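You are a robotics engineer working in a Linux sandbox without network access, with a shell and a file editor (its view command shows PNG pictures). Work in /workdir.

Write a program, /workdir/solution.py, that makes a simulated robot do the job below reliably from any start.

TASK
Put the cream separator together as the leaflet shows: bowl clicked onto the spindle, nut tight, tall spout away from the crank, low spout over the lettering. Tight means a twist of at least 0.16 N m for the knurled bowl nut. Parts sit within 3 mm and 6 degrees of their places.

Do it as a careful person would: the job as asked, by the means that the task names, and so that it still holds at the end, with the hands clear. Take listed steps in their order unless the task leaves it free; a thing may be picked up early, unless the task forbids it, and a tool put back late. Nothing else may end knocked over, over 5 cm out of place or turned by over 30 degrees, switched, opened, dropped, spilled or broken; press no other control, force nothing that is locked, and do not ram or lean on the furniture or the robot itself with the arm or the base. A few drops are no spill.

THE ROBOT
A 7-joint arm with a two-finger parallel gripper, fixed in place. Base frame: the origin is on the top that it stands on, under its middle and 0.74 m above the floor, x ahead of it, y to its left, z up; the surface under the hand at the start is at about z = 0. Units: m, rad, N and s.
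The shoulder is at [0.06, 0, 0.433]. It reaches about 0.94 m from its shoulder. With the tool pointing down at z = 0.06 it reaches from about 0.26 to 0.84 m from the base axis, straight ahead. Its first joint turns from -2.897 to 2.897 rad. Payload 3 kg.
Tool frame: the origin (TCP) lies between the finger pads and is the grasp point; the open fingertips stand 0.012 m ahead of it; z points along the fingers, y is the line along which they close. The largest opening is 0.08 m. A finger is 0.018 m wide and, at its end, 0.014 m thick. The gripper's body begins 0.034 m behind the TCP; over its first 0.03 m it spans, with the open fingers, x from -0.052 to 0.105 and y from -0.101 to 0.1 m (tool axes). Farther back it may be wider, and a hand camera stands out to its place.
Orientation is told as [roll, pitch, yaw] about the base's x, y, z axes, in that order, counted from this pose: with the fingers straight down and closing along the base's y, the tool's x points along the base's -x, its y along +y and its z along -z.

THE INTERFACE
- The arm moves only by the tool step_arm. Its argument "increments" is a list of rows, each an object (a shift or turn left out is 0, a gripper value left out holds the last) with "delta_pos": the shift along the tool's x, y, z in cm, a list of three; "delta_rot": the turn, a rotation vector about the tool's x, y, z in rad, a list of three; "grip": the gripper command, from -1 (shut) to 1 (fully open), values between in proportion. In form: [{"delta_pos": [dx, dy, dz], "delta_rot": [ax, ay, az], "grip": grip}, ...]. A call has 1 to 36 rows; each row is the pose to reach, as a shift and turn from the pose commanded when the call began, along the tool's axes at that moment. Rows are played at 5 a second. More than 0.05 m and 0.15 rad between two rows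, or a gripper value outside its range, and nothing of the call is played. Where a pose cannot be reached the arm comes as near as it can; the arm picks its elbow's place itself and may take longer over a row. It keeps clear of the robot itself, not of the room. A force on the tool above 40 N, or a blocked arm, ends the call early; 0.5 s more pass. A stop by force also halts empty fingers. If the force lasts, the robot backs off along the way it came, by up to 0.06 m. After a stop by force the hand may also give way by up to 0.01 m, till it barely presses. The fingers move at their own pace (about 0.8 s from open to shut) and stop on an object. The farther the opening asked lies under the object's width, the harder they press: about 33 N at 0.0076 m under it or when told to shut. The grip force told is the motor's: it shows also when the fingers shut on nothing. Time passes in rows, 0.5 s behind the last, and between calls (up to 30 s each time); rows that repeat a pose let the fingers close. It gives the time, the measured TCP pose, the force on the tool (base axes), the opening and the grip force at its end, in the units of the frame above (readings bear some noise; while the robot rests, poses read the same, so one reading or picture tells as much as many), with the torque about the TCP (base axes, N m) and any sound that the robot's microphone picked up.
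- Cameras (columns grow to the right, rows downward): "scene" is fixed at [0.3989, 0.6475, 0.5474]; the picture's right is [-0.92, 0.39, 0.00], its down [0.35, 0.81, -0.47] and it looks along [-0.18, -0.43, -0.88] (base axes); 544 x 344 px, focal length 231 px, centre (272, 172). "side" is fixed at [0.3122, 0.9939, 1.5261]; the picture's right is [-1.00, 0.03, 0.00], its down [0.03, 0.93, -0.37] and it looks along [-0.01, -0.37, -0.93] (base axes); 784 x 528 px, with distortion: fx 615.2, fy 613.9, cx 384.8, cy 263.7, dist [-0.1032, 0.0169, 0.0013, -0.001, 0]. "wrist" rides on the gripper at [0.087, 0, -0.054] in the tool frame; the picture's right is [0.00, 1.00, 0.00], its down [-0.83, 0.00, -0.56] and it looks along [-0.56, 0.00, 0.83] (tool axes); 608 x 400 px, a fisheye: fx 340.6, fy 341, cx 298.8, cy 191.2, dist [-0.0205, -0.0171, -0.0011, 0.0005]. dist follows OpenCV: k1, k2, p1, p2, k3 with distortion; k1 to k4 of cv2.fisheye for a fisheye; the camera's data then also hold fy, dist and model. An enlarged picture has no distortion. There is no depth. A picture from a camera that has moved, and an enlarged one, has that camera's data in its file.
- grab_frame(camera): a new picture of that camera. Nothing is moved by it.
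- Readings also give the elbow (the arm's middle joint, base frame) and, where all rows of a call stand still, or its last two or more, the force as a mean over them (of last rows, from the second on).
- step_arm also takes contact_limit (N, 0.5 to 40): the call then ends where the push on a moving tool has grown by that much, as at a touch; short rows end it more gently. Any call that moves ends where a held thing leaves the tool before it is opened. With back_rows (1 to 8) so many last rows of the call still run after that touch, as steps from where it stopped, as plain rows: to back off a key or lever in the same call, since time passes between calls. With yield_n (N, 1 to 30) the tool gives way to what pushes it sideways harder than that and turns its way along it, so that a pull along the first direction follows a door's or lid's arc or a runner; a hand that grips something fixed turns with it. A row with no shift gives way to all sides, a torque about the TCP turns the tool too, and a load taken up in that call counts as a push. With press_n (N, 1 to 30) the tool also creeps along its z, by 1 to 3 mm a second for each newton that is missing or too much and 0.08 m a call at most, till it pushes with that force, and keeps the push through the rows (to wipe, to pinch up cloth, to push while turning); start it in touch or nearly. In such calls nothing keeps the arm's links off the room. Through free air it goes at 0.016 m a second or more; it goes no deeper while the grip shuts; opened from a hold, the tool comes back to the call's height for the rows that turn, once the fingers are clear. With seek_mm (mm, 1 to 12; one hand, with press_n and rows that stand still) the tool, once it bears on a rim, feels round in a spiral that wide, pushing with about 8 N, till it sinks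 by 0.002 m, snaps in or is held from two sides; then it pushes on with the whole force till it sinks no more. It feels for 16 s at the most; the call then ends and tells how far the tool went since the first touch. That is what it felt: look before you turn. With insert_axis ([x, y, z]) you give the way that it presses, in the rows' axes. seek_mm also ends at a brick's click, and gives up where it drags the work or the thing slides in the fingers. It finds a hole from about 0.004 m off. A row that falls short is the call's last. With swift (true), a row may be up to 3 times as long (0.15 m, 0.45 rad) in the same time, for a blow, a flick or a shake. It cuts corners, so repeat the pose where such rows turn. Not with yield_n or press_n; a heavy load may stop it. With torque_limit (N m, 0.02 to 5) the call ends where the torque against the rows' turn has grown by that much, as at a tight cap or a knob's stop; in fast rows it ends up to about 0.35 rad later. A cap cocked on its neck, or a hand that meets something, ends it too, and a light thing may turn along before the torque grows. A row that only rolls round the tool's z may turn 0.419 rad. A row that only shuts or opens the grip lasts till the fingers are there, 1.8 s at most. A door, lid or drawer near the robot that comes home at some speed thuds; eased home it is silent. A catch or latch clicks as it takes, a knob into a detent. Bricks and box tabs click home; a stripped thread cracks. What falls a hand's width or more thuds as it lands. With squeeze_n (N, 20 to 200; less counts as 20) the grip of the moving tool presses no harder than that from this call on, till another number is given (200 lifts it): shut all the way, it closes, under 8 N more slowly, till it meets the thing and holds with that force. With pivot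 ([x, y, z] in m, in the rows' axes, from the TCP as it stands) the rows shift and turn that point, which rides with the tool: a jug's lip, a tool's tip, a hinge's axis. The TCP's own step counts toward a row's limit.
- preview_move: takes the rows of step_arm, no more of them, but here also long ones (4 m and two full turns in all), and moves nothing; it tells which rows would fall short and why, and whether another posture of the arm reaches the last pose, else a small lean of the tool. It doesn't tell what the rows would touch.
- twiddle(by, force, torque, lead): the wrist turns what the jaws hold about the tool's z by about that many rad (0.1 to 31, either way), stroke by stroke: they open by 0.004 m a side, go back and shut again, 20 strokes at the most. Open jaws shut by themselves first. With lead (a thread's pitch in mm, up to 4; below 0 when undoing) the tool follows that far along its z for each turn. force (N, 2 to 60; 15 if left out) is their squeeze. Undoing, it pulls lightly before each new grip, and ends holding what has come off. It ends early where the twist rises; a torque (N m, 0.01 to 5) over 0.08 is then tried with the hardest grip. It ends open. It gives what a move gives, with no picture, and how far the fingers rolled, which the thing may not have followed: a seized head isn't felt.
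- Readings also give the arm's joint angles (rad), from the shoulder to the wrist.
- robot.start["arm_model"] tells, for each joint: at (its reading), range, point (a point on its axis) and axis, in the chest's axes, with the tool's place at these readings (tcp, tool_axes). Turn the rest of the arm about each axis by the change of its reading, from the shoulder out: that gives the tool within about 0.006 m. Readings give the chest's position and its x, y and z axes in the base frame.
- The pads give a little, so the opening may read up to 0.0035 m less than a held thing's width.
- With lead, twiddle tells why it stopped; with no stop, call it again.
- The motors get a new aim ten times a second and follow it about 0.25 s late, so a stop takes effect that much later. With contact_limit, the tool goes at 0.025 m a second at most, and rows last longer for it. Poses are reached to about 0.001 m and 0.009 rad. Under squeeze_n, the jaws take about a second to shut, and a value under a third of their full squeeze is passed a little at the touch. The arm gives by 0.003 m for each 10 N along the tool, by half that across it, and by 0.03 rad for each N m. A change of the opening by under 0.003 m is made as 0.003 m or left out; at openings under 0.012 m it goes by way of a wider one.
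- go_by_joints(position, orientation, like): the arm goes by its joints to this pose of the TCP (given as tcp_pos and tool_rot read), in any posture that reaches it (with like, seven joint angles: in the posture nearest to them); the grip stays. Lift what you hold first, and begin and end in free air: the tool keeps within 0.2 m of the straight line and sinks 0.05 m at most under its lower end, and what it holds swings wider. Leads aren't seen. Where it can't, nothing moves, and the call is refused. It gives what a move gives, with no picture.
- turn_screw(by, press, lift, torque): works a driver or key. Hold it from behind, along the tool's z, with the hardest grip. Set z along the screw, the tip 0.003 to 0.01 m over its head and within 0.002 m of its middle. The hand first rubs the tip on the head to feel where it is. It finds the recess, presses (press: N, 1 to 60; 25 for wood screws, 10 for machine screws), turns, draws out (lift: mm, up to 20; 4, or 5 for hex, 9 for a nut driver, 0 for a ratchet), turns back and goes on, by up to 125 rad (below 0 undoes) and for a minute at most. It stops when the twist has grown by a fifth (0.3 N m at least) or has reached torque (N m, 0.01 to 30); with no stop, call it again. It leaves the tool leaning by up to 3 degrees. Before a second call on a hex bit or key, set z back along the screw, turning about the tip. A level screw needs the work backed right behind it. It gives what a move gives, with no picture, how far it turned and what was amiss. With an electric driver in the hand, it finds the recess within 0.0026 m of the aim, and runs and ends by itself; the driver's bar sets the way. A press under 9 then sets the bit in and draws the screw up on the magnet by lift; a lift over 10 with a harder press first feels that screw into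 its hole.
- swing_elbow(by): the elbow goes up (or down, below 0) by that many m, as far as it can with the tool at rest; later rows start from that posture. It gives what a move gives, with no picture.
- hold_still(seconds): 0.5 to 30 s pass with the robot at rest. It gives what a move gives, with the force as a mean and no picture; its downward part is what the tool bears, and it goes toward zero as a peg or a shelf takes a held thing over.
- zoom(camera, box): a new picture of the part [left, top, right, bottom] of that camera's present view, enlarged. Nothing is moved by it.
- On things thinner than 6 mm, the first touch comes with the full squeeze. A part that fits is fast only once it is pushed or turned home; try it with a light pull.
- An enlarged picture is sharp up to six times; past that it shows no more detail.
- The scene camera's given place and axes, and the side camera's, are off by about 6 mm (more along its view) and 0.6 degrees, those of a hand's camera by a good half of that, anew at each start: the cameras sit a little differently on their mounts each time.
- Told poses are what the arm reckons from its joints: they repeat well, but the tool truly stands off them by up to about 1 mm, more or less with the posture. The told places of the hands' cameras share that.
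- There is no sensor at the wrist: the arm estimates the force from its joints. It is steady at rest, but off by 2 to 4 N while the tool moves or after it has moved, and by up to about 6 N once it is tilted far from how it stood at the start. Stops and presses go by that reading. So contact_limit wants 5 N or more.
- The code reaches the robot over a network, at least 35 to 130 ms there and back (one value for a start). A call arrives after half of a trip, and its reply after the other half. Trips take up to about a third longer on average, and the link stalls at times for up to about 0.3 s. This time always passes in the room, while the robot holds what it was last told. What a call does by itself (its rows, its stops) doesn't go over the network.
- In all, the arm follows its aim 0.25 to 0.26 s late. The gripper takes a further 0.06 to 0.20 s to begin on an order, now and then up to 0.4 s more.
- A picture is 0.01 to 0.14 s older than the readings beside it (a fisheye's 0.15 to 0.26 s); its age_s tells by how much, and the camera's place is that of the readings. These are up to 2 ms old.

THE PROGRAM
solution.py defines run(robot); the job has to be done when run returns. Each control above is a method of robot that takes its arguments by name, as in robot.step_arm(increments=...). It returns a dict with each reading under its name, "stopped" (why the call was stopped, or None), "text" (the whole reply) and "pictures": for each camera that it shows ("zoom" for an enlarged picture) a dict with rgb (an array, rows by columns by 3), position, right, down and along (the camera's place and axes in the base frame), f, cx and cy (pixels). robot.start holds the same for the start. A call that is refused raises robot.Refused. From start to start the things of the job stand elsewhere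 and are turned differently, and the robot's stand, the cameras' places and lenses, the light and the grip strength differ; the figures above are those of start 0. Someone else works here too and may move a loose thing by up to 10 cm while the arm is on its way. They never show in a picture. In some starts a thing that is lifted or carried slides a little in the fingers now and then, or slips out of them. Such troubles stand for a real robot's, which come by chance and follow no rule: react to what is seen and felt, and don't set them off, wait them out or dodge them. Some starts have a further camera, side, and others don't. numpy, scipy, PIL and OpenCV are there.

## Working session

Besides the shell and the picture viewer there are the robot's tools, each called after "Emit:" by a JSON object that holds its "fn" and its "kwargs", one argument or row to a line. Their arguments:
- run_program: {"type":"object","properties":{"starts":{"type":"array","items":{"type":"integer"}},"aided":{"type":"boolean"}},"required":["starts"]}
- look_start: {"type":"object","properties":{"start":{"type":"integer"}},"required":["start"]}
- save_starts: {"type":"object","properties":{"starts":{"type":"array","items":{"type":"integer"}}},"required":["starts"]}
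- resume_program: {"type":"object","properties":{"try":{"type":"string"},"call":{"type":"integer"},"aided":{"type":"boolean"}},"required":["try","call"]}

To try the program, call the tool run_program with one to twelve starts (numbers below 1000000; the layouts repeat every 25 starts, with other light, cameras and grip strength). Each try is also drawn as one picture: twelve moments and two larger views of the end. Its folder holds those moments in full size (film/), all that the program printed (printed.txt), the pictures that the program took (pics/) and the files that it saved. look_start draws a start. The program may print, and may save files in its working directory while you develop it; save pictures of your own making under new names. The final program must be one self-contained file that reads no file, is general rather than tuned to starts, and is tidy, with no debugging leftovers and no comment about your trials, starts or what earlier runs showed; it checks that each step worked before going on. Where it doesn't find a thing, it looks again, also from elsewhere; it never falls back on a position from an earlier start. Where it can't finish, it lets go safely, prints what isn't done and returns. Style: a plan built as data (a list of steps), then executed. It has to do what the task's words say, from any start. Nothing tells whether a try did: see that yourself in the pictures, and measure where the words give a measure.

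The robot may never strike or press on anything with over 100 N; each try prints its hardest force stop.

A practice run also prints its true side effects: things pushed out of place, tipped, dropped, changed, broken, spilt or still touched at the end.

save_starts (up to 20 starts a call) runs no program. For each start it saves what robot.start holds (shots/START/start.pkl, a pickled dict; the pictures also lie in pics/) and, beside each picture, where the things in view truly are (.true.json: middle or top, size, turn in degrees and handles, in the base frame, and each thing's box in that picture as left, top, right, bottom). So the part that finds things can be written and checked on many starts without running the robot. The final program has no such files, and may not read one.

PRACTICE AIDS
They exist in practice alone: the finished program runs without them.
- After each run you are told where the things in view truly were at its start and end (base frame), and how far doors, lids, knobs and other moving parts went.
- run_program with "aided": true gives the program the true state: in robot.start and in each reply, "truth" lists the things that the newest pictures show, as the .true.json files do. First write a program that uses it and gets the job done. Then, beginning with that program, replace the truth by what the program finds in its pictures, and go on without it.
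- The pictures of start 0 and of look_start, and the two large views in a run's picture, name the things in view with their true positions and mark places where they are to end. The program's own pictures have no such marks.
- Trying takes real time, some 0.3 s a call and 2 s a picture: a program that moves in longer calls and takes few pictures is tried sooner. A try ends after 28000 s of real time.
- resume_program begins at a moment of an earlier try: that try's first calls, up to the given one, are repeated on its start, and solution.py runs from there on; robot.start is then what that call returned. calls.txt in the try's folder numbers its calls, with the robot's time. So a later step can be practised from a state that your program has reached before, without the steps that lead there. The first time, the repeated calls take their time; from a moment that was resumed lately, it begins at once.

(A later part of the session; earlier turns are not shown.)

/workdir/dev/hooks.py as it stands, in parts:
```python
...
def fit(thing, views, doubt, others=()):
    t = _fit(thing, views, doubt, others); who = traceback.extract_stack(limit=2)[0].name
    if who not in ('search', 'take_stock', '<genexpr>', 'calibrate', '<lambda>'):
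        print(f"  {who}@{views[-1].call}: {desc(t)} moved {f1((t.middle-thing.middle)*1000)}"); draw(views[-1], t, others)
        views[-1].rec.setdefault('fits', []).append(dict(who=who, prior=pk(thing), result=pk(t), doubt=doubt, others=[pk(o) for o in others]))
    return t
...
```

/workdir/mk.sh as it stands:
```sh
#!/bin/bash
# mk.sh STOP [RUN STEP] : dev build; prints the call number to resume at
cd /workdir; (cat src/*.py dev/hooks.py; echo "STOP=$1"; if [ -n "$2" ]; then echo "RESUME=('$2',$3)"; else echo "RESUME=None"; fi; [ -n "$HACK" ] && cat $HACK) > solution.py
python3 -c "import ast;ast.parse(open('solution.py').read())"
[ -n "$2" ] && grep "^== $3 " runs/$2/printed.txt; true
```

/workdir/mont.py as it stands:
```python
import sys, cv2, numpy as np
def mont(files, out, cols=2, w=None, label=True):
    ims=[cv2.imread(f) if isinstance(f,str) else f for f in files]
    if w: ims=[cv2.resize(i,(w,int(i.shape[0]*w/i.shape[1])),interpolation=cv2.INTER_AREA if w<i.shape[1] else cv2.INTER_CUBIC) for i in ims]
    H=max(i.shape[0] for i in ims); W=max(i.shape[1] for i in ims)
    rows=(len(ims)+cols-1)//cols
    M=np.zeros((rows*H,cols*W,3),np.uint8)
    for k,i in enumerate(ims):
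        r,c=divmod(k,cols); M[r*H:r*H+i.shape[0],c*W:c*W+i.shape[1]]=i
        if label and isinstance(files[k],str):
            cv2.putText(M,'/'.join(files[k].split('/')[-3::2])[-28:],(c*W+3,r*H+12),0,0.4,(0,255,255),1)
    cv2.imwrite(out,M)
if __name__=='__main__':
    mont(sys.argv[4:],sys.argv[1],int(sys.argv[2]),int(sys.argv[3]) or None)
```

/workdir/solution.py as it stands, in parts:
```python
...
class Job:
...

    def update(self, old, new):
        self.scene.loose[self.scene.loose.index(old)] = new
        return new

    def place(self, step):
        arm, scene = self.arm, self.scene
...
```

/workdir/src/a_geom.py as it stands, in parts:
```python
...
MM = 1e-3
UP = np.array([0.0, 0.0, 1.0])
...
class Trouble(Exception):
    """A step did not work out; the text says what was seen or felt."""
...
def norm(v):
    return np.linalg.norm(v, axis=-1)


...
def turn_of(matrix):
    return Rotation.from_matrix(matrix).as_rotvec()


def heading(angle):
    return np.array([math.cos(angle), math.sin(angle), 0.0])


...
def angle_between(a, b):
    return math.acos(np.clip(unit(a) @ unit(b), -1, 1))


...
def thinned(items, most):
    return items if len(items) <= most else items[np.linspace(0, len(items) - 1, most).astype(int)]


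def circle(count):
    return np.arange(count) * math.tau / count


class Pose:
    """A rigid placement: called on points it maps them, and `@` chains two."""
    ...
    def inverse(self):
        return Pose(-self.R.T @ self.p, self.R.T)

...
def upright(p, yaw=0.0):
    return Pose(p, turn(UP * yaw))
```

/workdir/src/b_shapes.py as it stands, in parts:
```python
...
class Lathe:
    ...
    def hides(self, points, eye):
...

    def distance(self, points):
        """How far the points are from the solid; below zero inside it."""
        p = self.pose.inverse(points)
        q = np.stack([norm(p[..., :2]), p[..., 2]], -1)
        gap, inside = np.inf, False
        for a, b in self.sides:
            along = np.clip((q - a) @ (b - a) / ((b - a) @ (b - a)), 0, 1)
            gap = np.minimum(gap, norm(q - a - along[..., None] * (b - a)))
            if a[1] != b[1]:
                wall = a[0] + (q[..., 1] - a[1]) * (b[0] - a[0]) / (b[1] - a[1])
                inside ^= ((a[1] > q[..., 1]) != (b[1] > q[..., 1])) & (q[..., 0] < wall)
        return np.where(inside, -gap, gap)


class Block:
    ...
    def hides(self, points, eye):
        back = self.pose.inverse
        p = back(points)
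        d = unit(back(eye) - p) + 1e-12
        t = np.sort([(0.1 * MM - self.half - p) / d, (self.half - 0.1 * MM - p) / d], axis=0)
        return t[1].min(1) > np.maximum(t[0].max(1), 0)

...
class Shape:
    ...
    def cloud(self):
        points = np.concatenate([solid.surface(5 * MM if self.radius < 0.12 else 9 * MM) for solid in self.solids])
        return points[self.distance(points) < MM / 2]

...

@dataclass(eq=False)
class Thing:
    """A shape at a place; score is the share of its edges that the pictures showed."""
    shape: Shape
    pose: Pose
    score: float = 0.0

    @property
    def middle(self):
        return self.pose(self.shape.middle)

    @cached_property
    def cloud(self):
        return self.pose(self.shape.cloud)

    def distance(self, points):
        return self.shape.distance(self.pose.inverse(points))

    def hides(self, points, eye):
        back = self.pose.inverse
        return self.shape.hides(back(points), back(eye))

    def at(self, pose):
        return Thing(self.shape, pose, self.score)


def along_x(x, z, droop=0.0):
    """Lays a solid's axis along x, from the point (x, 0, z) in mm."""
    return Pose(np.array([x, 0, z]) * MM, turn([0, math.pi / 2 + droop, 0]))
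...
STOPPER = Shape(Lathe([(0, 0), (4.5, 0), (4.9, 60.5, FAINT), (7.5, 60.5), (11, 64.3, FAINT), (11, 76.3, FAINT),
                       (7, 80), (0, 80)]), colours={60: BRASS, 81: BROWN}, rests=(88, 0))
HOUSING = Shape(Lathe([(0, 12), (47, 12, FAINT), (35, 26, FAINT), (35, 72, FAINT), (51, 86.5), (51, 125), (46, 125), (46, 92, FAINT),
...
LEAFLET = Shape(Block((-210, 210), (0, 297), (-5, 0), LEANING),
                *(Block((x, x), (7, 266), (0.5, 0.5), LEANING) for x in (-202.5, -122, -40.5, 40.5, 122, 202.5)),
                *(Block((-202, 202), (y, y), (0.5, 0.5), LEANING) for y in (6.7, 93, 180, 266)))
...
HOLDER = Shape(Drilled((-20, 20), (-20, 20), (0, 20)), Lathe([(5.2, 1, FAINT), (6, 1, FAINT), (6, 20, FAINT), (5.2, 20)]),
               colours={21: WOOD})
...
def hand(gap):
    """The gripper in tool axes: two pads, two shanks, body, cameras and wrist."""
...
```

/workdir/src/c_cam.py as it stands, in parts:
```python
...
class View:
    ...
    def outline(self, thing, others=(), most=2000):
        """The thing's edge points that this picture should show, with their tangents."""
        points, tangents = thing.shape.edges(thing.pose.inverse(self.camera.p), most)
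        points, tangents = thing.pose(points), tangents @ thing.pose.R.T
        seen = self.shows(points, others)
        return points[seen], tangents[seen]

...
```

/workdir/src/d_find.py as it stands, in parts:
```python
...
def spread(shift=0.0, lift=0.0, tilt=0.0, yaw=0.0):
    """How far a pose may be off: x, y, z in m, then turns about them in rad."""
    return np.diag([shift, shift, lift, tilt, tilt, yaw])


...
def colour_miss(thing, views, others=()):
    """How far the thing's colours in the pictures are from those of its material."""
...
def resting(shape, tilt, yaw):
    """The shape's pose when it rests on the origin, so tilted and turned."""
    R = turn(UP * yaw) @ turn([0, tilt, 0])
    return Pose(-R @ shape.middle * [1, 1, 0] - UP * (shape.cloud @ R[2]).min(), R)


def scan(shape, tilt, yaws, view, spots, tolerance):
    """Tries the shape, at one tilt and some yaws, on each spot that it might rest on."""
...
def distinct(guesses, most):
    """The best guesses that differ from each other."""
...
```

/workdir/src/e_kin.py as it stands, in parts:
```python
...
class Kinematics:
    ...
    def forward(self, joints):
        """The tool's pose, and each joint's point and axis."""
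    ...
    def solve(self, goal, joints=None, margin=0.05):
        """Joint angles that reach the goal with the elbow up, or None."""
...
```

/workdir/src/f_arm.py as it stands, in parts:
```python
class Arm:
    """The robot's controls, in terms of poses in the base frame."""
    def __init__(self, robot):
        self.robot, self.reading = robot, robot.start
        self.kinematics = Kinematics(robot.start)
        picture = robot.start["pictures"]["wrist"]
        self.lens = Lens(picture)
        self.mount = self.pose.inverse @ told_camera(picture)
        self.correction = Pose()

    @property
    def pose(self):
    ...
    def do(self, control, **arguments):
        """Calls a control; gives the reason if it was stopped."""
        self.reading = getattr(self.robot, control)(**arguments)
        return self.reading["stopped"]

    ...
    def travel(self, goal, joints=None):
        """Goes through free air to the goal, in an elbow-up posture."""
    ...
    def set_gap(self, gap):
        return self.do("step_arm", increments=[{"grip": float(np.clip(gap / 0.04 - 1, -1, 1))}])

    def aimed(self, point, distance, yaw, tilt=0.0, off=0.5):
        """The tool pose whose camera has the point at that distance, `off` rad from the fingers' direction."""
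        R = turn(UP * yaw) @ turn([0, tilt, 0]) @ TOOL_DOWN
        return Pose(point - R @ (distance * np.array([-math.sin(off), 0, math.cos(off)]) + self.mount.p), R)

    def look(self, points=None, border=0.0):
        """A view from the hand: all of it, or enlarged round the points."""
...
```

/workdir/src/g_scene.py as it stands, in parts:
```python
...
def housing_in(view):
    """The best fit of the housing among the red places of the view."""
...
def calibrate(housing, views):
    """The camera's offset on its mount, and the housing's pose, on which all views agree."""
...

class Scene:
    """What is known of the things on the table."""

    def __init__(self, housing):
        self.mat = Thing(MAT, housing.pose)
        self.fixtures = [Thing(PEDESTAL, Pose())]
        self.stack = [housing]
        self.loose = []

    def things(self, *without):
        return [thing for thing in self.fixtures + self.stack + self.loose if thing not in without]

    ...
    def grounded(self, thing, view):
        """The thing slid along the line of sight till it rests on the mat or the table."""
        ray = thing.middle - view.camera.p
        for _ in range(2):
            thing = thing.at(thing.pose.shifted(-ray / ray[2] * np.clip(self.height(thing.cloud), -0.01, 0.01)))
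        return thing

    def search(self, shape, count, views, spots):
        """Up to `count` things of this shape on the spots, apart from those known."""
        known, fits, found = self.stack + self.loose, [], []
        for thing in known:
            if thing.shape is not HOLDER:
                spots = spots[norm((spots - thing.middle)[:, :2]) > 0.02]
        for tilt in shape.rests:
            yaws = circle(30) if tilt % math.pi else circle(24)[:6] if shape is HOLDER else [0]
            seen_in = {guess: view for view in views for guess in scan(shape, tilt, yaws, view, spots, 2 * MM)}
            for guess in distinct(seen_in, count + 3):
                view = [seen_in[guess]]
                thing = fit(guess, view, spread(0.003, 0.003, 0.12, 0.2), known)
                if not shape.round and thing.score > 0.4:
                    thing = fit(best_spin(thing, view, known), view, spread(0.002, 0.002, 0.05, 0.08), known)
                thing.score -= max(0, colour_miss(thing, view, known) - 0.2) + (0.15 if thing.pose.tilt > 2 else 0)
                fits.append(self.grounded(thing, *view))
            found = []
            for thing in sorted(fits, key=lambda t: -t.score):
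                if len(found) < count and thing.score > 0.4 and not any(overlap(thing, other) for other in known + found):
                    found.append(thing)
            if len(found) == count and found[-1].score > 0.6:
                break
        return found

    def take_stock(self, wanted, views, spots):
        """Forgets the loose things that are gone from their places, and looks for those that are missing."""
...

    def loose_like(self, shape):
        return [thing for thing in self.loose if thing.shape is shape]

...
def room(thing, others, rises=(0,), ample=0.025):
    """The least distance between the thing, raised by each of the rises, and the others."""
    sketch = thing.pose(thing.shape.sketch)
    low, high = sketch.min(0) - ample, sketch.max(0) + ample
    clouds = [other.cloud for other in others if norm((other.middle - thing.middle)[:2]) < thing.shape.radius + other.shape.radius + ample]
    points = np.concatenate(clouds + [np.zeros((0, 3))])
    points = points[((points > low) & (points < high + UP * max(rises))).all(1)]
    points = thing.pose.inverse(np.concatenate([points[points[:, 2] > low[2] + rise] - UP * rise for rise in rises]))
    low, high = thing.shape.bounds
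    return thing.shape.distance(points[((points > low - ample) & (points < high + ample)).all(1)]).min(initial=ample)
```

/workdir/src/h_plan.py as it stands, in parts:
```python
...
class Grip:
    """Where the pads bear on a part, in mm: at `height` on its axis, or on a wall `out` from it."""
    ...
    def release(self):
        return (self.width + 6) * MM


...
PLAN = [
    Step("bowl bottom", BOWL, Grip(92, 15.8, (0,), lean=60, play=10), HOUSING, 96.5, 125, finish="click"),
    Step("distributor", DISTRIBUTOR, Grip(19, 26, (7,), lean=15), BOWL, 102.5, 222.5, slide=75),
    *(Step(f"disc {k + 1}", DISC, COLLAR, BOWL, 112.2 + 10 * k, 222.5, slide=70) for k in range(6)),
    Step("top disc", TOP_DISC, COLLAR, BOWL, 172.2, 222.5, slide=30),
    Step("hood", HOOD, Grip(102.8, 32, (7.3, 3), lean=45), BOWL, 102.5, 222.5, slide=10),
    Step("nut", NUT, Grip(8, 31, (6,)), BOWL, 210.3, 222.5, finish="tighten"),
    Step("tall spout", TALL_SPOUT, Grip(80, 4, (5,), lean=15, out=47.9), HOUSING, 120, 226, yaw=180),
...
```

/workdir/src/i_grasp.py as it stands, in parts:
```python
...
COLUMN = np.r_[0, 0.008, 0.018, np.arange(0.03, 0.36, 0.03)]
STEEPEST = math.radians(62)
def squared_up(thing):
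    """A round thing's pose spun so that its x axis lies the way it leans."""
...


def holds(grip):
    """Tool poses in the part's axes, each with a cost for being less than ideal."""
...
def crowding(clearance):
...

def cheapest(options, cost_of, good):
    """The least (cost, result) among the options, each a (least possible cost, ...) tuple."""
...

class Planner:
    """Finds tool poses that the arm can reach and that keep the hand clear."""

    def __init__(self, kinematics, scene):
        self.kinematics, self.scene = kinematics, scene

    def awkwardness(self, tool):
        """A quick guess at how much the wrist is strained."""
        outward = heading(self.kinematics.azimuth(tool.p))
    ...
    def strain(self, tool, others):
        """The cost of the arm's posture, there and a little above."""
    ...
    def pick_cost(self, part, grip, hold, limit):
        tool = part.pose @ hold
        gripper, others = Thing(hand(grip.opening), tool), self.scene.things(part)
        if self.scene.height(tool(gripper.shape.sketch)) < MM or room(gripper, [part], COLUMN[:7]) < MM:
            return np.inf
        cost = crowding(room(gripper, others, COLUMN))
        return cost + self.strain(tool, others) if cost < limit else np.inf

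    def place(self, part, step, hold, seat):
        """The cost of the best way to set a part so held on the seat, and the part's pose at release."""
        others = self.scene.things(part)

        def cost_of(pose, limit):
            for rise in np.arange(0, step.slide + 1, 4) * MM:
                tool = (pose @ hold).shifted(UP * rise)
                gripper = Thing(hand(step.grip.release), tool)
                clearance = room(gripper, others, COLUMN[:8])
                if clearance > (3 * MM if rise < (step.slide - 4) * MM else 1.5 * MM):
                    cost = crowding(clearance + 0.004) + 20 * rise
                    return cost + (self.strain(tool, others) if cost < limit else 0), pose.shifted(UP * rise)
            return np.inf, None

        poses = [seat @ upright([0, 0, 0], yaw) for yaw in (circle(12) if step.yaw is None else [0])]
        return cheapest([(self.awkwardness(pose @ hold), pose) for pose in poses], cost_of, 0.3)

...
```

Emit:
{"fn": "resume_program", "kwargs": {
  "try": "011_start4",
  "call": 159,
  "aided": true
}}

```text
start 4: the program ran to its end; ended at 282 s after 8 calls; force stops 0; side effects: none; picture: runs/012_start4/film.png
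truly, at the start (base frame, m): copper distributor middle [0.22, -0.643, 0.022], turned -106.0 degrees; skimming disc middle [0.343, -0.501, 0.022], turned -44.0 degrees; skimming disc middle [0.41, -0.417, 0.022], turned 45.0 degrees; skimming disc middle [0.518, -0.376, 0.022], turned -50.0 degrees; skimming disc middle [0.577, -0.256, 0.022], turned 62.0 degrees; skimming disc middle [0.377, -0.056, 0.022], turned 13.0 degrees; skimming disc middle [0.664, -0.21, 0.022], turned -177.0 degrees; brass top disc middle [0.283, -0.544, 0.023], turned 45.0 degrees; bowl hood middle [0.238, -0.244, 0.064], turned 145.0 degrees; tall milk spout middle [0.102, -0.391, 0.054], turned -145.0 degrees; low cream spout middle [0.208, -0.476, 0.031], turned -135.0 degrees; float chamber middle [0.535, -0.083, 0.03], turned 127.0 degrees; copper float middle [0.83, -0.047, 0.023], turned -50.0 degrees; milk tank middle [0.677, 0.04, 0.044], turned 76.0 degrees; tank stopper middle [0.484, -0.004, 0.05], turned 45.0 degrees; bowl bottom middle [0.311, -0.361, 0.073], turned 45.0 degrees
truly, at the end (base frame, m): copper distributor middle [0.399, -0.216, 0.124], turned -80.0 degrees; skimming disc middle [0.368, -0.425, 0.022], turned -39.0 degrees; skimming disc middle [0.399, -0.216, 0.134], turned 67.0 degrees; skimming disc middle [0.399, -0.216, 0.174], turned -28.0 degrees; skimming disc middle [0.399, -0.216, 0.154], turned 80.0 degrees; skimming disc middle [0.399, -0.216, 0.144], turned -23.0 degrees; skimming disc middle [0.399, -0.215, 0.164], turned 161.0 degrees; brass top disc middle [0.283, -0.544, 0.023], turned 45.0 degrees; bowl hood middle [0.238, -0.244, 0.064], turned 145.0 degrees; tall milk spout middle [0.102, -0.392, 0.054], turned -145.0 degrees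; low cream spout middle [0.208, -0.476, 0.031], turned -135.0 degrees; float chamber middle [0.535, -0.083, 0.03], turned 127.0 degrees; copper float middle [0.83, -0.047, 0.023], turned -50.0 degrees; milk tank middle [0.677, 0.04, 0.044], turned 76.0 degrees; tank stopper middle [0.484, -0.004, 0.05], turned 45.0 degrees; bowl bottom middle [0.399, -0.216, 0.169], turned 41.0 degrees
solution.py", line 1231, in fit_part
    self.pick(step, part)
    ~~~~~~~~~^^^^^^^^^^^^
  File "solution.py", line 1186, in pick
    return self.pick(step, scene.loose_like(step.shape)[0])
           ~~~~~~~~~^^^^^^^^^^^^^^^^^^^^^^^^^^^^^^^^^^^^^^^
  File "solution.py", line 1177, in pick
    raise Trouble("no way to take hold of it")
<run_path>.Trouble: no way to take hold of it

-----------------------------------------------------------------------------------------------------------------------------------------------------------------------------------------------------------------------------------------------------------------------------------------------------------------------------------------------------------------------------------------------------------------------------------------------------------------------------------------------------------------------------------------------------------------------------------------------------------------------------------------------------------------------------------------------------------------------------------------------------------------------------------------------------------------------------------------------------------------------------------------------------------------------------------------------------------------------------------------------------------------------------------------------------------------------------------------------------------------------------------------------------------------------------------------------------------------------------------------------------------------------------------------------------------------------------------------------------------------------------------------------------------------------------------------------------------------------------------------------------------------------------------------------------------------------------------------------------------------------------------------------------------------------------------------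-------------------------------------------------------------------------------------------------------------------------------------------------------------------------------------------------------------------------------------------------------------------------------------------------------------------------------------------------------------------------------------------------------------------------------------------------------------------------------------------done real 170s
```

```bash
cd /workdir; head -14 runs/012_start4/printed.txt | cut -c1-600; ls runs/012_start4/pics | tail -3; python3 mont.py tmp/a.png 2 500 $(ls runs/012_start4/pics/*zoom.png | tail -2)
```

```text
== 7 disc 6 after call 159 real 148s
  grasp (0.2s): cost 0.9 lean 0 tool tilt 3
    #160 step1  t271.8 p[0.4 1.1 244.3] F[1.2 2.8 -1.8] g42.2/0 
    #161 step18  t276.0 p[-244.9 -164.2 72.5] F[1.5 0.5 -1.3] g42.2/0 
    #162 step1  t276.8 p[-243.7 -161.4 71.2] F[1.4 0.9 -0.3] g42.2/0 
  inspect@163: DISC [-238.0 -175.2 1.2] tilt 5.2 yaw -153 s0.06 err [-15.1 -85.4 0.8] true tilt 0 moved [12.8 -6.5 -0.9]
    #164 step1  t278.4 p[-243.8 -161.4 71.2] F[1.3 0.9 -0.1] g79.9/0 
    #165 step12  t281.4 p[-238.8 -143.9 375.5] F[-1.4 2.8 -0.9] g79.9/0 
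    #166 step1  t282.1 p[-238.0 -142.8 374.0] F[-0.5 2.2 -1.9] g79.9/0 
  look_round (7.7s): LOW_SPOUT [-291.1 -49.5 -0.7] tilt 0.4 yaw 180 s0.78 err [-1.3 -1.6 -1.4] true tilt 0 | TOP_DISC [-315.9 -150.2 -0.5] tilt 0.7 yaw -46 s0.72 err [-2.5 -2.6 -1.4] true tilt 0 | DISC [-170.3 -126.5 0.6] tilt 1.1 yaw -45 s0.82 err [-0.4 -2.3 0.2] true tilt 0 | STOPPER [-185.9 -107.1 0.8] tilt 11.5 yaw -51 s0.58 err [-133.4 -421.6 -0.4] true tilt 0
  grasp (0.5s): cost inf 
Traceback (most recent call last):
  File "solution.py", line 1328, in run
    for step in PLAN[RESUME[1]:]: job.fit_part(step)
190_zoom.png
194_zoom.json
194_zoom.png
```

View /workdir/tmp/a.png

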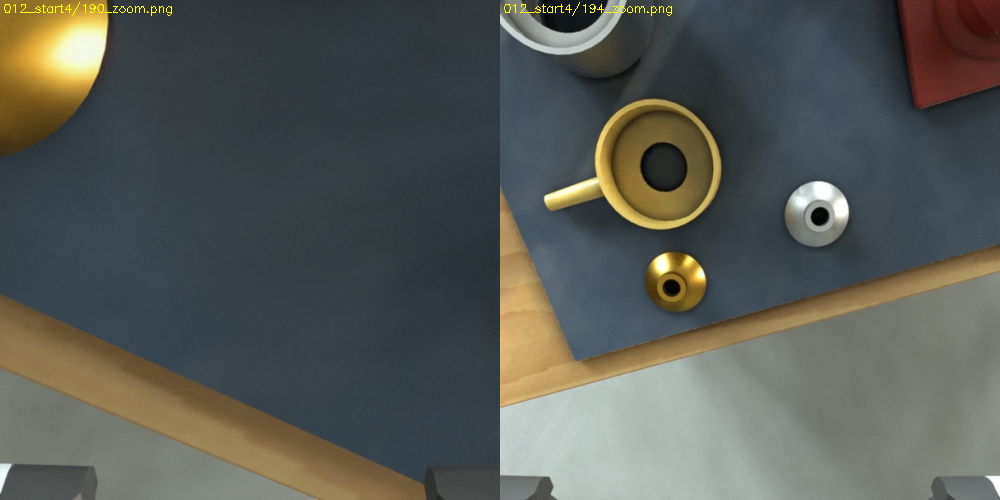

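```bash
cd /workdir; python3 - <<'E'
s=open('src/g_scene.py').read()
s=s.replace('''                thing.score -= max(0, colour_miss(thing, view, known) - 0.2) + (0.15 if thing.pose.tilt > 2 else 0)
''','''                thing.score -= (max(0, colour_miss(thing, view, known) - 0.2) + (0.15 if thing.pose.tilt > 2 else 0)
                                + 0.6 * max(0, borrowed(thing, *view, known) - 0.3))
''')
s=s.replace('''class Scene:''','''def borrowed(thing, view, known):
    """The share of the thing's edges that the view shows in front of known things, whose own they may be."""
    points = view.outline(thing, most=100)[0]
    behind = 2 * points - view.camera.p
    hidden = [other.hides(behind, view.camera.p) for other in known if other.shape is not HOLDER]
    return np.any(hidden, 0).mean() if len(points) else 1.0


class Scene:''')
open('src/g_scene.py','w').write(s)

s=open('src/i_grasp.py').read()
a=s.index('    def place(')
s=s[:a]+'''    def place(self, part, grip, hold, berth):
        """The cost of the best way to set a part so held in the berth, and the part's pose at release."""
        others = self.scene.things(part)

        def cost_of(pose, limit):
            for rise in np.arange(0, berth.slide + MM, 0.004):
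                tool = (pose @ hold).shifted(UP * rise)
                gripper = Thing(hand(grip.release), tool)
                clearance = room(gripper, others, COLUMN[:8])
                if clearance > (3 * MM if rise < berth.slide - 0.003 else 1.5 * MM) and self.scene.height(gripper.sketch) > MM:
                    cost = crowding(clearance + 0.004) + 20 * rise
                    return cost + (self.strain(tool, others) if cost < limit else 0), pose.shifted(UP * rise)
            return np.inf, None

        return cheapest([(self.awkwardness(pose @ hold), pose) for pose in berth.poses
                         if angle_between((pose @ hold).axis, -UP) < berth.steepest], cost_of, 0.3 + 20 * berth.slide)

    def grasp(self, part, grip, berth):
        """The cost of the best way to take the part to the berth, and the tool's pose in the part's axes."""
        def cost_of(hold, limit):
            cost = self.pick_cost(part, grip, hold, limit)
            return cost + (self.place(part, grip, hold, berth)[0] if cost < limit else 0), hold

        options = [(cost + self.awkwardness(part.pose @ hold), hold) for hold, cost in holds(grip)
                   if angle_between((part.pose @ hold).axis, -UP) < STEEPEST]
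        return cheapest(options, cost_of, 1.0 + 20 * berth.slide)

    def way_out(self, part, gripper):
        """The sideways shift, if any is needed, after which the part comes up from under its neighbours."""
        others, rises = self.scene.things(part), np.arange(0.004, 0.2, 0.006)
        enough = min(2 * MM, room(part, others) - MM)

        def cost_of(shift, limit):
            stations = [UP * 0.002 + shift * k for k in (0.33, 0.67, 1)]
            clearance = min(room(part.shifted(shift), others, rises), room(gripper.shifted(shift), others, COLUMN),
                            *(room(thing.shifted(by), others) + MM for by in stations for thing in (part, gripper)))
            return max(0, 0.005 - clearance), shift

        if room(part, others, rises) > enough:
            return np.zeros(3)
        shifts = [length * heading(angle) for length in (0, 0.01, 0.02, 0.03, 0.045) for angle in circle(12 if length else 1)]
        return cheapest([(0.02 * norm(shift), shift) for shift in shifts], cost_of, 1e-6)[1]

    def parking(self, part):
        """A berth on a free stretch of the mat, from which the part is easily taken up again."""
        scene = self.scene
        spots = scene.spots(scene.mat.pose([0, -0.035, 0]), 0.37, 0.11, 0.02)
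        others = np.concatenate([thinned(thing.cloud, 300) for thing in scene.things(part)])
        free = np.array([norm((others - spot)[:, :2]).min() for spot in spots])
        spot = spots[np.argmax(np.minimum(free, 0.13) - 0.3 * abs(norm(spots) - 0.5) - 0.05 * norm(spots - part.middle))]
        if part.shape.rests[0] == 0:
            poses = [upright(spot, yaw) for yaw in circle(12)]
        else:
            poses = [resting(part.shape, part.shape.rests[0], self.kinematics.azimuth(spot) + yaw).shifted(spot)
                     for yaw in np.radians([-60, -30, 0, 30, 60])]
        return Berth(poses)
'''
s=s.replace('''class Planner:''','''@dataclass
class Berth:
    """The poses in which a part may be set down, how far above them it may be let go,
    and the steepest that the fingers may then stand."""
    poses: list
    slide: float = 0.0
    steepest: float = STEEPEST


class Planner:''')
s=s.replace("self.scene.height(tool(gripper.shape.sketch))","self.scene.height(gripper.sketch)")
open('src/i_grasp.py','w').write(s)
s=open('src/b_shapes.py').read()
s=s.replace('''        return Thing(self.shape, pose, self.score)
''','''        return Thing(self.shape, pose, self.score)

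    def shifted(self, by):
        return self.at(self.pose.shifted(by))
''').replace('''    def distance(self, points):
        return self.shape.distance(self.pose.inverse(points))
''','''    @property
    def sketch(self):
        return self.pose(self.shape.sketch)

    def distance(self, points):
        return self.shape.distance(self.pose.inverse(points))
''').replace("rests=(88, 0)","rests=(86, 0)")
open('src/b_shapes.py','w').write(s)
s=open('src/g_scene.py').read()
s=s.replace('''    sketch = thing.pose(thing.shape.sketch)
    low, high = sketch.min(0) - ample, sketch.max(0) + ample''','''    low, high = thing.sketch.min(0) - ample, thing.sketch.max(0) + ample''')
s=s.replace("thing = thing.at(thing.pose.shifted(-ray / ray[2] * np.clip(self.height(thing.cloud), -0.01, 0.01)))","thing = thing.shifted(-ray / ray[2] * np.clip(self.height(thing.cloud), -0.01, 0.01))")
s=s.replace('''    def loose_like(''','''    def update(self, old, new):
        self.loose[self.loose.index(old)] = new
        return new

    def loose_like(''')
open('src/g_scene.py','w').write(s)
s=open('src/h_plan.py').read()
s=s.replace("Grip(8, 31, (6,))","Grip(8, 31, (6, 2), lean=45)")
open('src/h_plan.py','w').write(s)
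E
cat > src/j_job.py <<'E'


# ---------------------------------------------------------------- doing it

class Job:
    def __init__(self, robot):
        self.arm = Arm(robot)
        self.kinematics = self.arm.kinematics
        self.scene = self.planner = None
        self.held = None                     # the part between the pads, placed in tool axes

    @property
    def carried(self):
        return self.held.at(self.arm.pose @ self.held.pose)

    @property
    def wanted(self):
        """The shapes that should be loose on the table."""
        return [step.shape for step in PLAN[len(self.scene.stack) - 1:]] + [HOLDER]

    # ----- getting about

    def glide(self, *goals, **options):
        """Moves the tool; says whether it was stopped, and notices a part that leaves the hand."""
        stopped = self.arm.glide(*goals, **options)
        if self.held and self.arm.gap < 0.6 * self.arm.closed_on:
            place, self.held = self.carried.middle, None
            self.look_round(place)
            raise Trouble("it slipped out of the fingers")
        return stopped

    def move(self, goal):
        """Up, across and down again, no higher than needed to pass everything."""
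        arm, others = self.arm, self.scene.things()
        start, joints = arm.pose, self.kinematics.solve(goal)
        if joints is None:
            raise Trouble("a pose is out of the arm's reach")
        load = [Thing(hand(round(arm.gap, 2)), Pose())] + ([self.held] if self.held else [])
        for height in np.arange(min(start.p[2], goal.p[2]), 0.65, 0.025):
            ends = [self.kinematics.solve(pose.shifted(UP * max(0, height - pose.p[2])), near)
                    for pose, near in ((start, arm.joints), (goal, joints))]
            if ends[0] is None or ends[1] is None:
                continue
            path = [self.kinematics.forward(q)[0] for q in np.linspace(*ends, 2 + int(abs(ends[1] - ends[0]).max() / 0.1))]
            swept = (thing.at(pose @ thing.pose) for pose in path for thing in load)
            if all(min(self.scene.height(thing.sketch), room(thing, others)) > 0.018 for thing in swept):
                break
        else:
            raise Trouble("no clear way for the hand")
        self.glide(*path, goal)
        if not self.settle(goal):
            self.glide(arm.pose.shifted(UP * max(0, 0.5 - arm.pose.p[2])))
            arm.travel(goal.shifted(UP * max(0, 0.5 - goal.p[2])))
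            if self.glide(goal) or not self.settle(goal):
                raise Trouble("the arm falls short of a pose")

    def settle(self, goal):
        """Takes up what is left between the tool and the goal; says whether it got there."""
        for _ in range(3):
            miss = norm(goal.p - self.arm.pose.p) + 0.1 * norm(turn_of(goal.R @ self.arm.pose.R.T))
            if miss < 0.0035 or miss > 0.03:
                break
            self.glide(goal)
        return miss < 0.005

    def rise(self, by):
        self.glide(self.arm.pose.shifted(UP * by))

    # ----- looking

    def over(self, point, height):
        """The tool pose for looking down on the table round the point."""
        slant = math.atan2(max(0.03, norm(point[:2]) - 0.52), height)
        return self.arm.aimed(point, height / math.cos(slant), self.kinematics.azimuth(point), 0.47 - slant, 0.47)

    def view_over(self, point, half=None, height=0.52):
        self.move(self.over(point, height))
        return self.arm.look(point, half) if half else self.arm.look()

    def find_housing(self):
        """Finds the housing, and from several sides of it the true seat of the camera."""
        arm, first = self.arm, self.kinematics.azimuth(self.arm.pose.p)
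        arm.set_gap(0.08)
        for azimuth in first + np.array([0, -0.5, 0.5, -1, 1]):
            arm.travel(self.over(0.5 * heading(azimuth), 0.6))
            housing = housing_in(arm.look())
            if housing and housing.score > 0.55:
                break
        else:
            raise Trouble("the housing is not to be seen")
        views = []
        for distance, yaw, tilt, off in ((0.34, -1.5, 0.55, 0.45), (0.35, -1.2, 0, 0.6), (0.31, 0, 0.3, 0.3), (0.48, 0.3, 0, 0.35),
                                         (0.35, 1.5, 0, 0.6), (0.33, 1.5, 0.55, 0.7), (0.32, 3.1, -0.1, 0.4)):
            pose = arm.aimed(housing.middle, distance, self.kinematics.azimuth(housing.middle) + yaw, tilt, off)
            if self.kinematics.solve(pose) is not None:
                arm.travel(pose)
                views.append(arm.look(housing.cloud, 0.015))
        doubt = spread(0.006, 0.005, 0.015, 0.03)
        housing = max((housing.at(upright(housing.pose.p, housing.pose.yaw + yaw)) for yaw in circle(4)),
                      key=lambda turned: sum(fit(turned, [view], doubt).score for view in views[::2]))
        arm.correction, housing = calibrate(housing, views)
        self.scene = Scene(housing)
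        self.planner = Planner(self.kinematics, self.scene)

    def find_leaflet(self):
        frame = self.scene.mat.pose
        self.arm.travel(self.over(frame([0.36, 0.26, 0.05]), 0.5))
        view = self.arm.look()
        spots = self.scene.spots(frame([0.38, 0.22, 0]), 0.2, 0.12, 0.006) * [1, 1, 0]
        guesses = distinct(scan(LEAFLET, 0, frame.yaw + np.arange(-0.5, 0.5, 0.04), view, spots, 0.004), 5)
        self.scene.fixtures.append(max((fit(guess, [view], spread(0.006, 0.003, 0.01, 0.04)) for guess in guesses),
                                       key=lambda thing: thing.score))

    def survey(self, stations=(0.44, 0.22, 0, -0.22, -0.44), height=0.52):
        """Looks along the whole table for the loose parts."""
        frame = self.scene.mat.pose
        self.arm.set_gap(0.08)
        views = [self.view_over(frame([x, 0.02, 0]), 0.27, height) for x in stations]
        self.scene.take_stock(self.wanted, views, self.scene.spots(frame([0, 0.04, 0]), 0.62, 0.28))

    def look_round(self, point):
        """Looks for what has moved near the point."""
        self.rise(0.03)
        self.arm.set_gap(0.08)
        view = self.view_over(point * [1, 1, 0], 0.2, 0.46)
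        self.scene.take_stock(self.wanted, [view], self.scene.spots(point, 0.16, 0.16))

    def inspect(self, thing):
        """The thing as seen from where the hand is now; None where too little of it is in view."""
        others, view = self.scene.things(thing), self.arm.look(thing.sketch, 0.015)
        if len(view.outline(thing, others)[0]) > 40:
            seen = fit(thing, [view], spread(0.004, 0.003, 0.06, 0.05), others)
            spin = (seen.pose.inverse @ thing.pose).yaw if thing.shape.round else 0
            return seen.at(seen.pose @ upright([0, 0, 0], spin))

    def in_hand(self):
        """Measures how the part sits between the pads; gives the view."""
        tool, part = self.arm.pose, self.carried
        view = self.arm.look(part.sketch, 0.02)
        slips = [np.r_[size * axis, 0, 0, 0] for size, axis in zip((0.002, 0.0005, 0.002), tool.R.T)]
        twists = [size * np.r_[np.cross(axis, part.middle - tool.p), axis] for size, axis in zip((0.02, 0.08, 0.03), tool.R.T)]
        seen = fit(part, [view], np.array(slips + twists), self.scene.stack)
        self.held = seen.at(tool.inverse @ seen.pose)
        return view

    # ----- taking a part

    def choose(self, step):
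        """A part for the step, and the tool's pose on it for the seat or else for setting it down better."""
        scene, planner = self.scene, self.planner
        if not scene.loose_like(step.shape):
            self.survey(np.linspace(-0.5, 0.5, 6), 0.46)
        for part in sorted(scene.loose_like(step.shape), key=lambda thing: -thing.score):
            part = scene.update(part, squared_up(part))
            hold = planner.grasp(part, step.grip, self.berth(step))[1] or planner.grasp(part, step.grip, planner.parking(part))[1]
            if hold:
                return part, hold
        missing = not scene.loose_like(step.shape)
        scene.loose = [thing for thing in scene.loose if thing.shape is not step.shape]
        raise Trouble("it is not to be seen" if missing else "there is no room for the hand round it")

    def pick(self, step):
        arm, scene, grip = self.arm, self.scene, step.grip
        part, hold = self.choose(step)
        tool = part.pose @ hold
        arm.set_gap(grip.opening)
        self.move(tool.shifted(UP * (part.cloud[:, 2].max() + 0.045 - tool.p[2])))
        near = [thing for thing in scene.loose if thing is not part
                and min(room(Thing(hand(grip.opening), tool), [thing], COLUMN[:5]), room(part, [thing]) + 0.008) < 0.015]
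        for thing in near + [part]:
            seen = self.inspect(thing)
            if seen and seen.score > 0.4:
                seen = scene.update(thing, seen)
            elif thing is part or seen and seen.score < 0.2:
                scene.loose.remove(thing)
                self.look_round(thing.middle)
                raise Trouble("things are not where they were")
        part, tool = seen, seen.pose @ hold
        if self.planner.pick_cost(part, grip, hold, np.inf) == np.inf:
            raise Trouble("from close by there is less room for the hand")
        self.glide(tool.shifted(arm.pose.p * UP - tool.p * UP), tool.shifted(UP * 0.022))
        if self.glide(tool, contact_limit=8) and norm(arm.pose.p - tool.p) > 0.0025:
            self.look_round(part.middle)
            raise Trouble("the fingers met something on the way down")
        shift = self.planner.way_out(part, Thing(hand(grip.width * MM), tool))
        held = part.at(arm.pose.inverse @ part.pose)
        arm.close()
        if not -0.004 < arm.gap - grip.width * MM < 0.003 or arm.gap < MM:
            arm.set_gap(grip.opening)
            self.look_round(part.middle)
            raise Trouble("the fingers did not close on it as they should")
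        scene.loose.remove(part)
        self.held = held
        if shift.any():
            self.glide(arm.pose.shifted(UP * 0.002), arm.pose.shifted(UP * 0.002 + shift), pace=0.005)
        self.glide(arm.pose.shifted(UP * 0.04), pace=0.014)
        self.in_hand()

    # ----- setting a part down

    def seat(self, step):
        housing = self.scene.stack[0].pose
        base = next(thing for thing in self.scene.stack if thing.shape is step.onto).pose
        mouth = base(UP * (housing.p[2] + step.entry * MM - base.p[2]))
        return upright([*mouth[:2], housing.p[2] + step.seat * MM], housing.yaw + math.radians(step.yaw or 0))

    def berth(self, step):
        poses = [self.seat(step) @ upright([0, 0, 0], yaw) for yaw in (circle(12) if step.yaw is None else [0])]
        return Berth(poses, step.slide * MM, 0.1 if step.finish == "tighten" else STEEPEST + 0.1)

    def bring(self, pose, **options):
        """Moves the held part to the pose."""
        return self.glide(pose @ self.held.pose.inverse, **options)

    def let_go(self, grip):
        part, self.held = self.carried, None
        self.arm.set_gap(grip.release)
        self.glide(self.arm.pose.shifted(UP * 0.055), pace=0.02)
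        self.arm.set_gap(0.07)
        return part

    def park(self, grip):
        """Sets the held part down on a free stretch of the mat."""
        goal = self.planner.place(self.held, grip, self.held.pose.inverse, self.planner.parking(self.carried))[1]
        if goal is None:
            raise Trouble("no way to set it down")
        self.move(goal.shifted(UP * 0.025) @ self.held.pose.inverse)
        self.in_hand()
        self.bring(goal.shifted(-UP * 0.004), contact_limit=6)
        self.scene.loose.append(self.let_go(grip))

    def place(self, step):
        """Sets the held part on its seat; says whether the hand's hold allowed that."""
        arm, scene = self.arm, self.scene
        seat = self.seat(step)
        goal = self.planner.place(self.held, step.grip, self.held.pose.inverse, self.berth(step))[1]
        if goal is None:
            return False
        above = goal.shifted(UP * (seat.p[2] + (step.entry - step.seat + 6) * MM - goal.p[2]))
        self.move(above.shifted(UP * 0.02) @ self.held.pose.inverse)
        self.in_hand()
        self.bring(above)
        sliding = goal.p[2] > seat.p[2] + MM
        self.bring(goal.shifted(-UP * (0 if sliding else 0.004)), contact_limit=6)
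        if step.finish == "click":
            self.glide(arm.pose.shifted(-UP * 0.014), contact_limit=30)
        if step.finish == "tighten":
            for _ in range(3):
                arm.do("twiddle", by=25, force=20, torque=0.25, lead=2)
        part = self.let_go(step.grip).at(goal.shifted(seat.p - goal.p))
        view = arm.look(part.sketch, 0.02)
        scene.stack.append(fit(part, [view], spread(0.001, 0.004, 0.01, 0.03), scene.stack))
        return True

    def fit_part(self, step):
        for _ in range(6):
            try:
                if not self.held:
                    self.pick(step)
                if self.place(step):
                    return
                self.park(step.grip)
            except Trouble as trouble:
                print(f"{step.name}: {trouble}")
        raise Trouble("it would not go on")


def run(robot):
    job = Job(robot)
    job.find_housing()
    job.find_leaflet()
    job.survey()
    for step in PLAN:
        job.fit_part(step)
E
python3 - <<'E'
s=open('/workdir/src/f_arm.py').read()
s=s.replace('''    def aimed(''','''    def close(self):
        self.set_gap(0)
        self.closed_on = self.gap

    def aimed(''').replace("        self.correction = Pose()\n","        self.correction = Pose()\n        self.closed_on = 0.0\n")
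open('/workdir/src/f_arm.py','w').write(s)
E
./mk.sh 20 011_start4 7
```

```text
== 7 disc 6 after call 159 real 452s
```

Emit:
{"fn": "resume_program", "kwargs": {
  "try": "011_start4",
  "call": 159,
  "aided": true
}}

```text
start 4: the program ran to its end; ended at 974 s after 309 calls; force stops 2, the hardest at 40 N; side effects: none; picture: runs/013_start4/film.png
truly, at the start (base frame, m): copper distributor middle [0.22, -0.643, 0.022], turned -106.0 degrees; skimming disc middle [0.343, -0.501, 0.022], turned -44.0 degrees; skimming disc middle [0.41, -0.417, 0.022], turned 45.0 degrees; skimming disc middle [0.518, -0.376, 0.022], turned -50.0 degrees; skimming disc middle [0.577, -0.256, 0.022], turned 62.0 degrees; skimming disc middle [0.377, -0.056, 0.022], turned 13.0 degrees; skimming disc middle [0.664, -0.21, 0.022], turned -177.0 degrees; brass top disc middle [0.283, -0.544, 0.023], turned 45.0 degrees; bowl hood middle [0.238, -0.244, 0.064], turned 145.0 degrees; tall milk spout middle [0.102, -0.391, 0.054], turned -145.0 degrees; low cream spout middle [0.208, -0.476, 0.031], turned -135.0 degrees; float chamber middle [0.535, -0.083, 0.03], turned 127.0 degrees; copper float middle [0.83, -0.047, 0.023], turned -50.0 degrees; milk tank middle [0.677, 0.04, 0.044], turned 76.0 degrees; tank stopper middle [0.484, -0.004, 0.05], turned 45.0 degrees; bowl bottom middle [0.311, -0.361, 0.073], turned 45.0 degrees
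truly, at the end (base frame, m): skimming disc middle [0.399, -0.215, 0.184], turned -36.0 degrees; skimming disc middle [0.399, -0.216, 0.174], turned -29.0 degrees; brass top disc middle [0.399, -0.216, 0.194], turned 82.0 degrees; bowl hood middle [0.399, -0.216, 0.166], turned -53.0 degrees; tall milk spout middle [0.378, -0.237, 0.172], turned -136.0 degrees; low cream spout middle [0.42, -0.237, 0.229], turned -43.0 degrees; float chamber middle [0.399, -0.216, 0.262], turned 77.0 degrees; copper float middle [0.239, -0.439, 0.023], turned -141.0 degrees; milk tank middle [0.677, 0.04, 0.044], turned 76.0 degrees; tank stopper middle [0.484, -0.004, 0.05], turned 45.0 degrees; bowl bottom middle [0.399, -0.216, 0.169], turned 41.0 degrees; knurled bowl nut middle [0.399, -0.216, 0.228], turned 109.0 degrees; separator stand middle [0.399, -0.216, 0.073], turned 45.0 degrees; blue draining board middle [0.424, -0.24, 0.015], turned 45.0 degrees; separator crank middle [0.466, -0.149, 0.04], turned to 0.0 degrees (shut 0.0, open 360.0)
truly, parts that move: separator crank turns from 0 (shut) to 360 (open) degrees: 0 at the start, 0 to 0 on the way, 0 at the end
40 N
Traceback (most recent call last):
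  File "solution.py", line 1463, in run
    for step in PLAN[RESUME[1]:]: job.fit_part(step)
                                  ~~~~~~~~~~~~^^^^^^
  File "solution.py", line 1450, in _fit_part
    return _fp(self, step)
  File "solution.py", line 1366, in fit_part
    raise Trouble("it would not go on")
<run_path>.Trouble: it would not go on

----------------------------------------------------------------------------------------------------------------------------------------------------------------------------------------------------------------------------------------------------------------------------------------------------------------------------------------------------------------------------------------------------------------------------------------------------------------------------------------------------------------------------------------------------------------------------------------------------------------------------------------------------------------------------------------------------------------------------------------------------------------------------------------------------------------------------------------------------------------------------------------------------------------------------------------------------------------------------------------------------------------------------------------------------------------------------------------------------------------------------------------------------------------------------------------------------------------------------------------------------------------------------------------------------------------------------------------------------------------------------------------------------------------------------------------------------------------------------------------------------------------------------------------------------------------------------------------------------------------------------------------------------------------------------------------------------------------------------------------------------------------------------------------------------------------------------------------------------------------------------------------------------------------------------------------------------------------------------------------------------------------------------------------------------------------------------------------------------------------------------------------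--------------------------------------------done real 1806s
```

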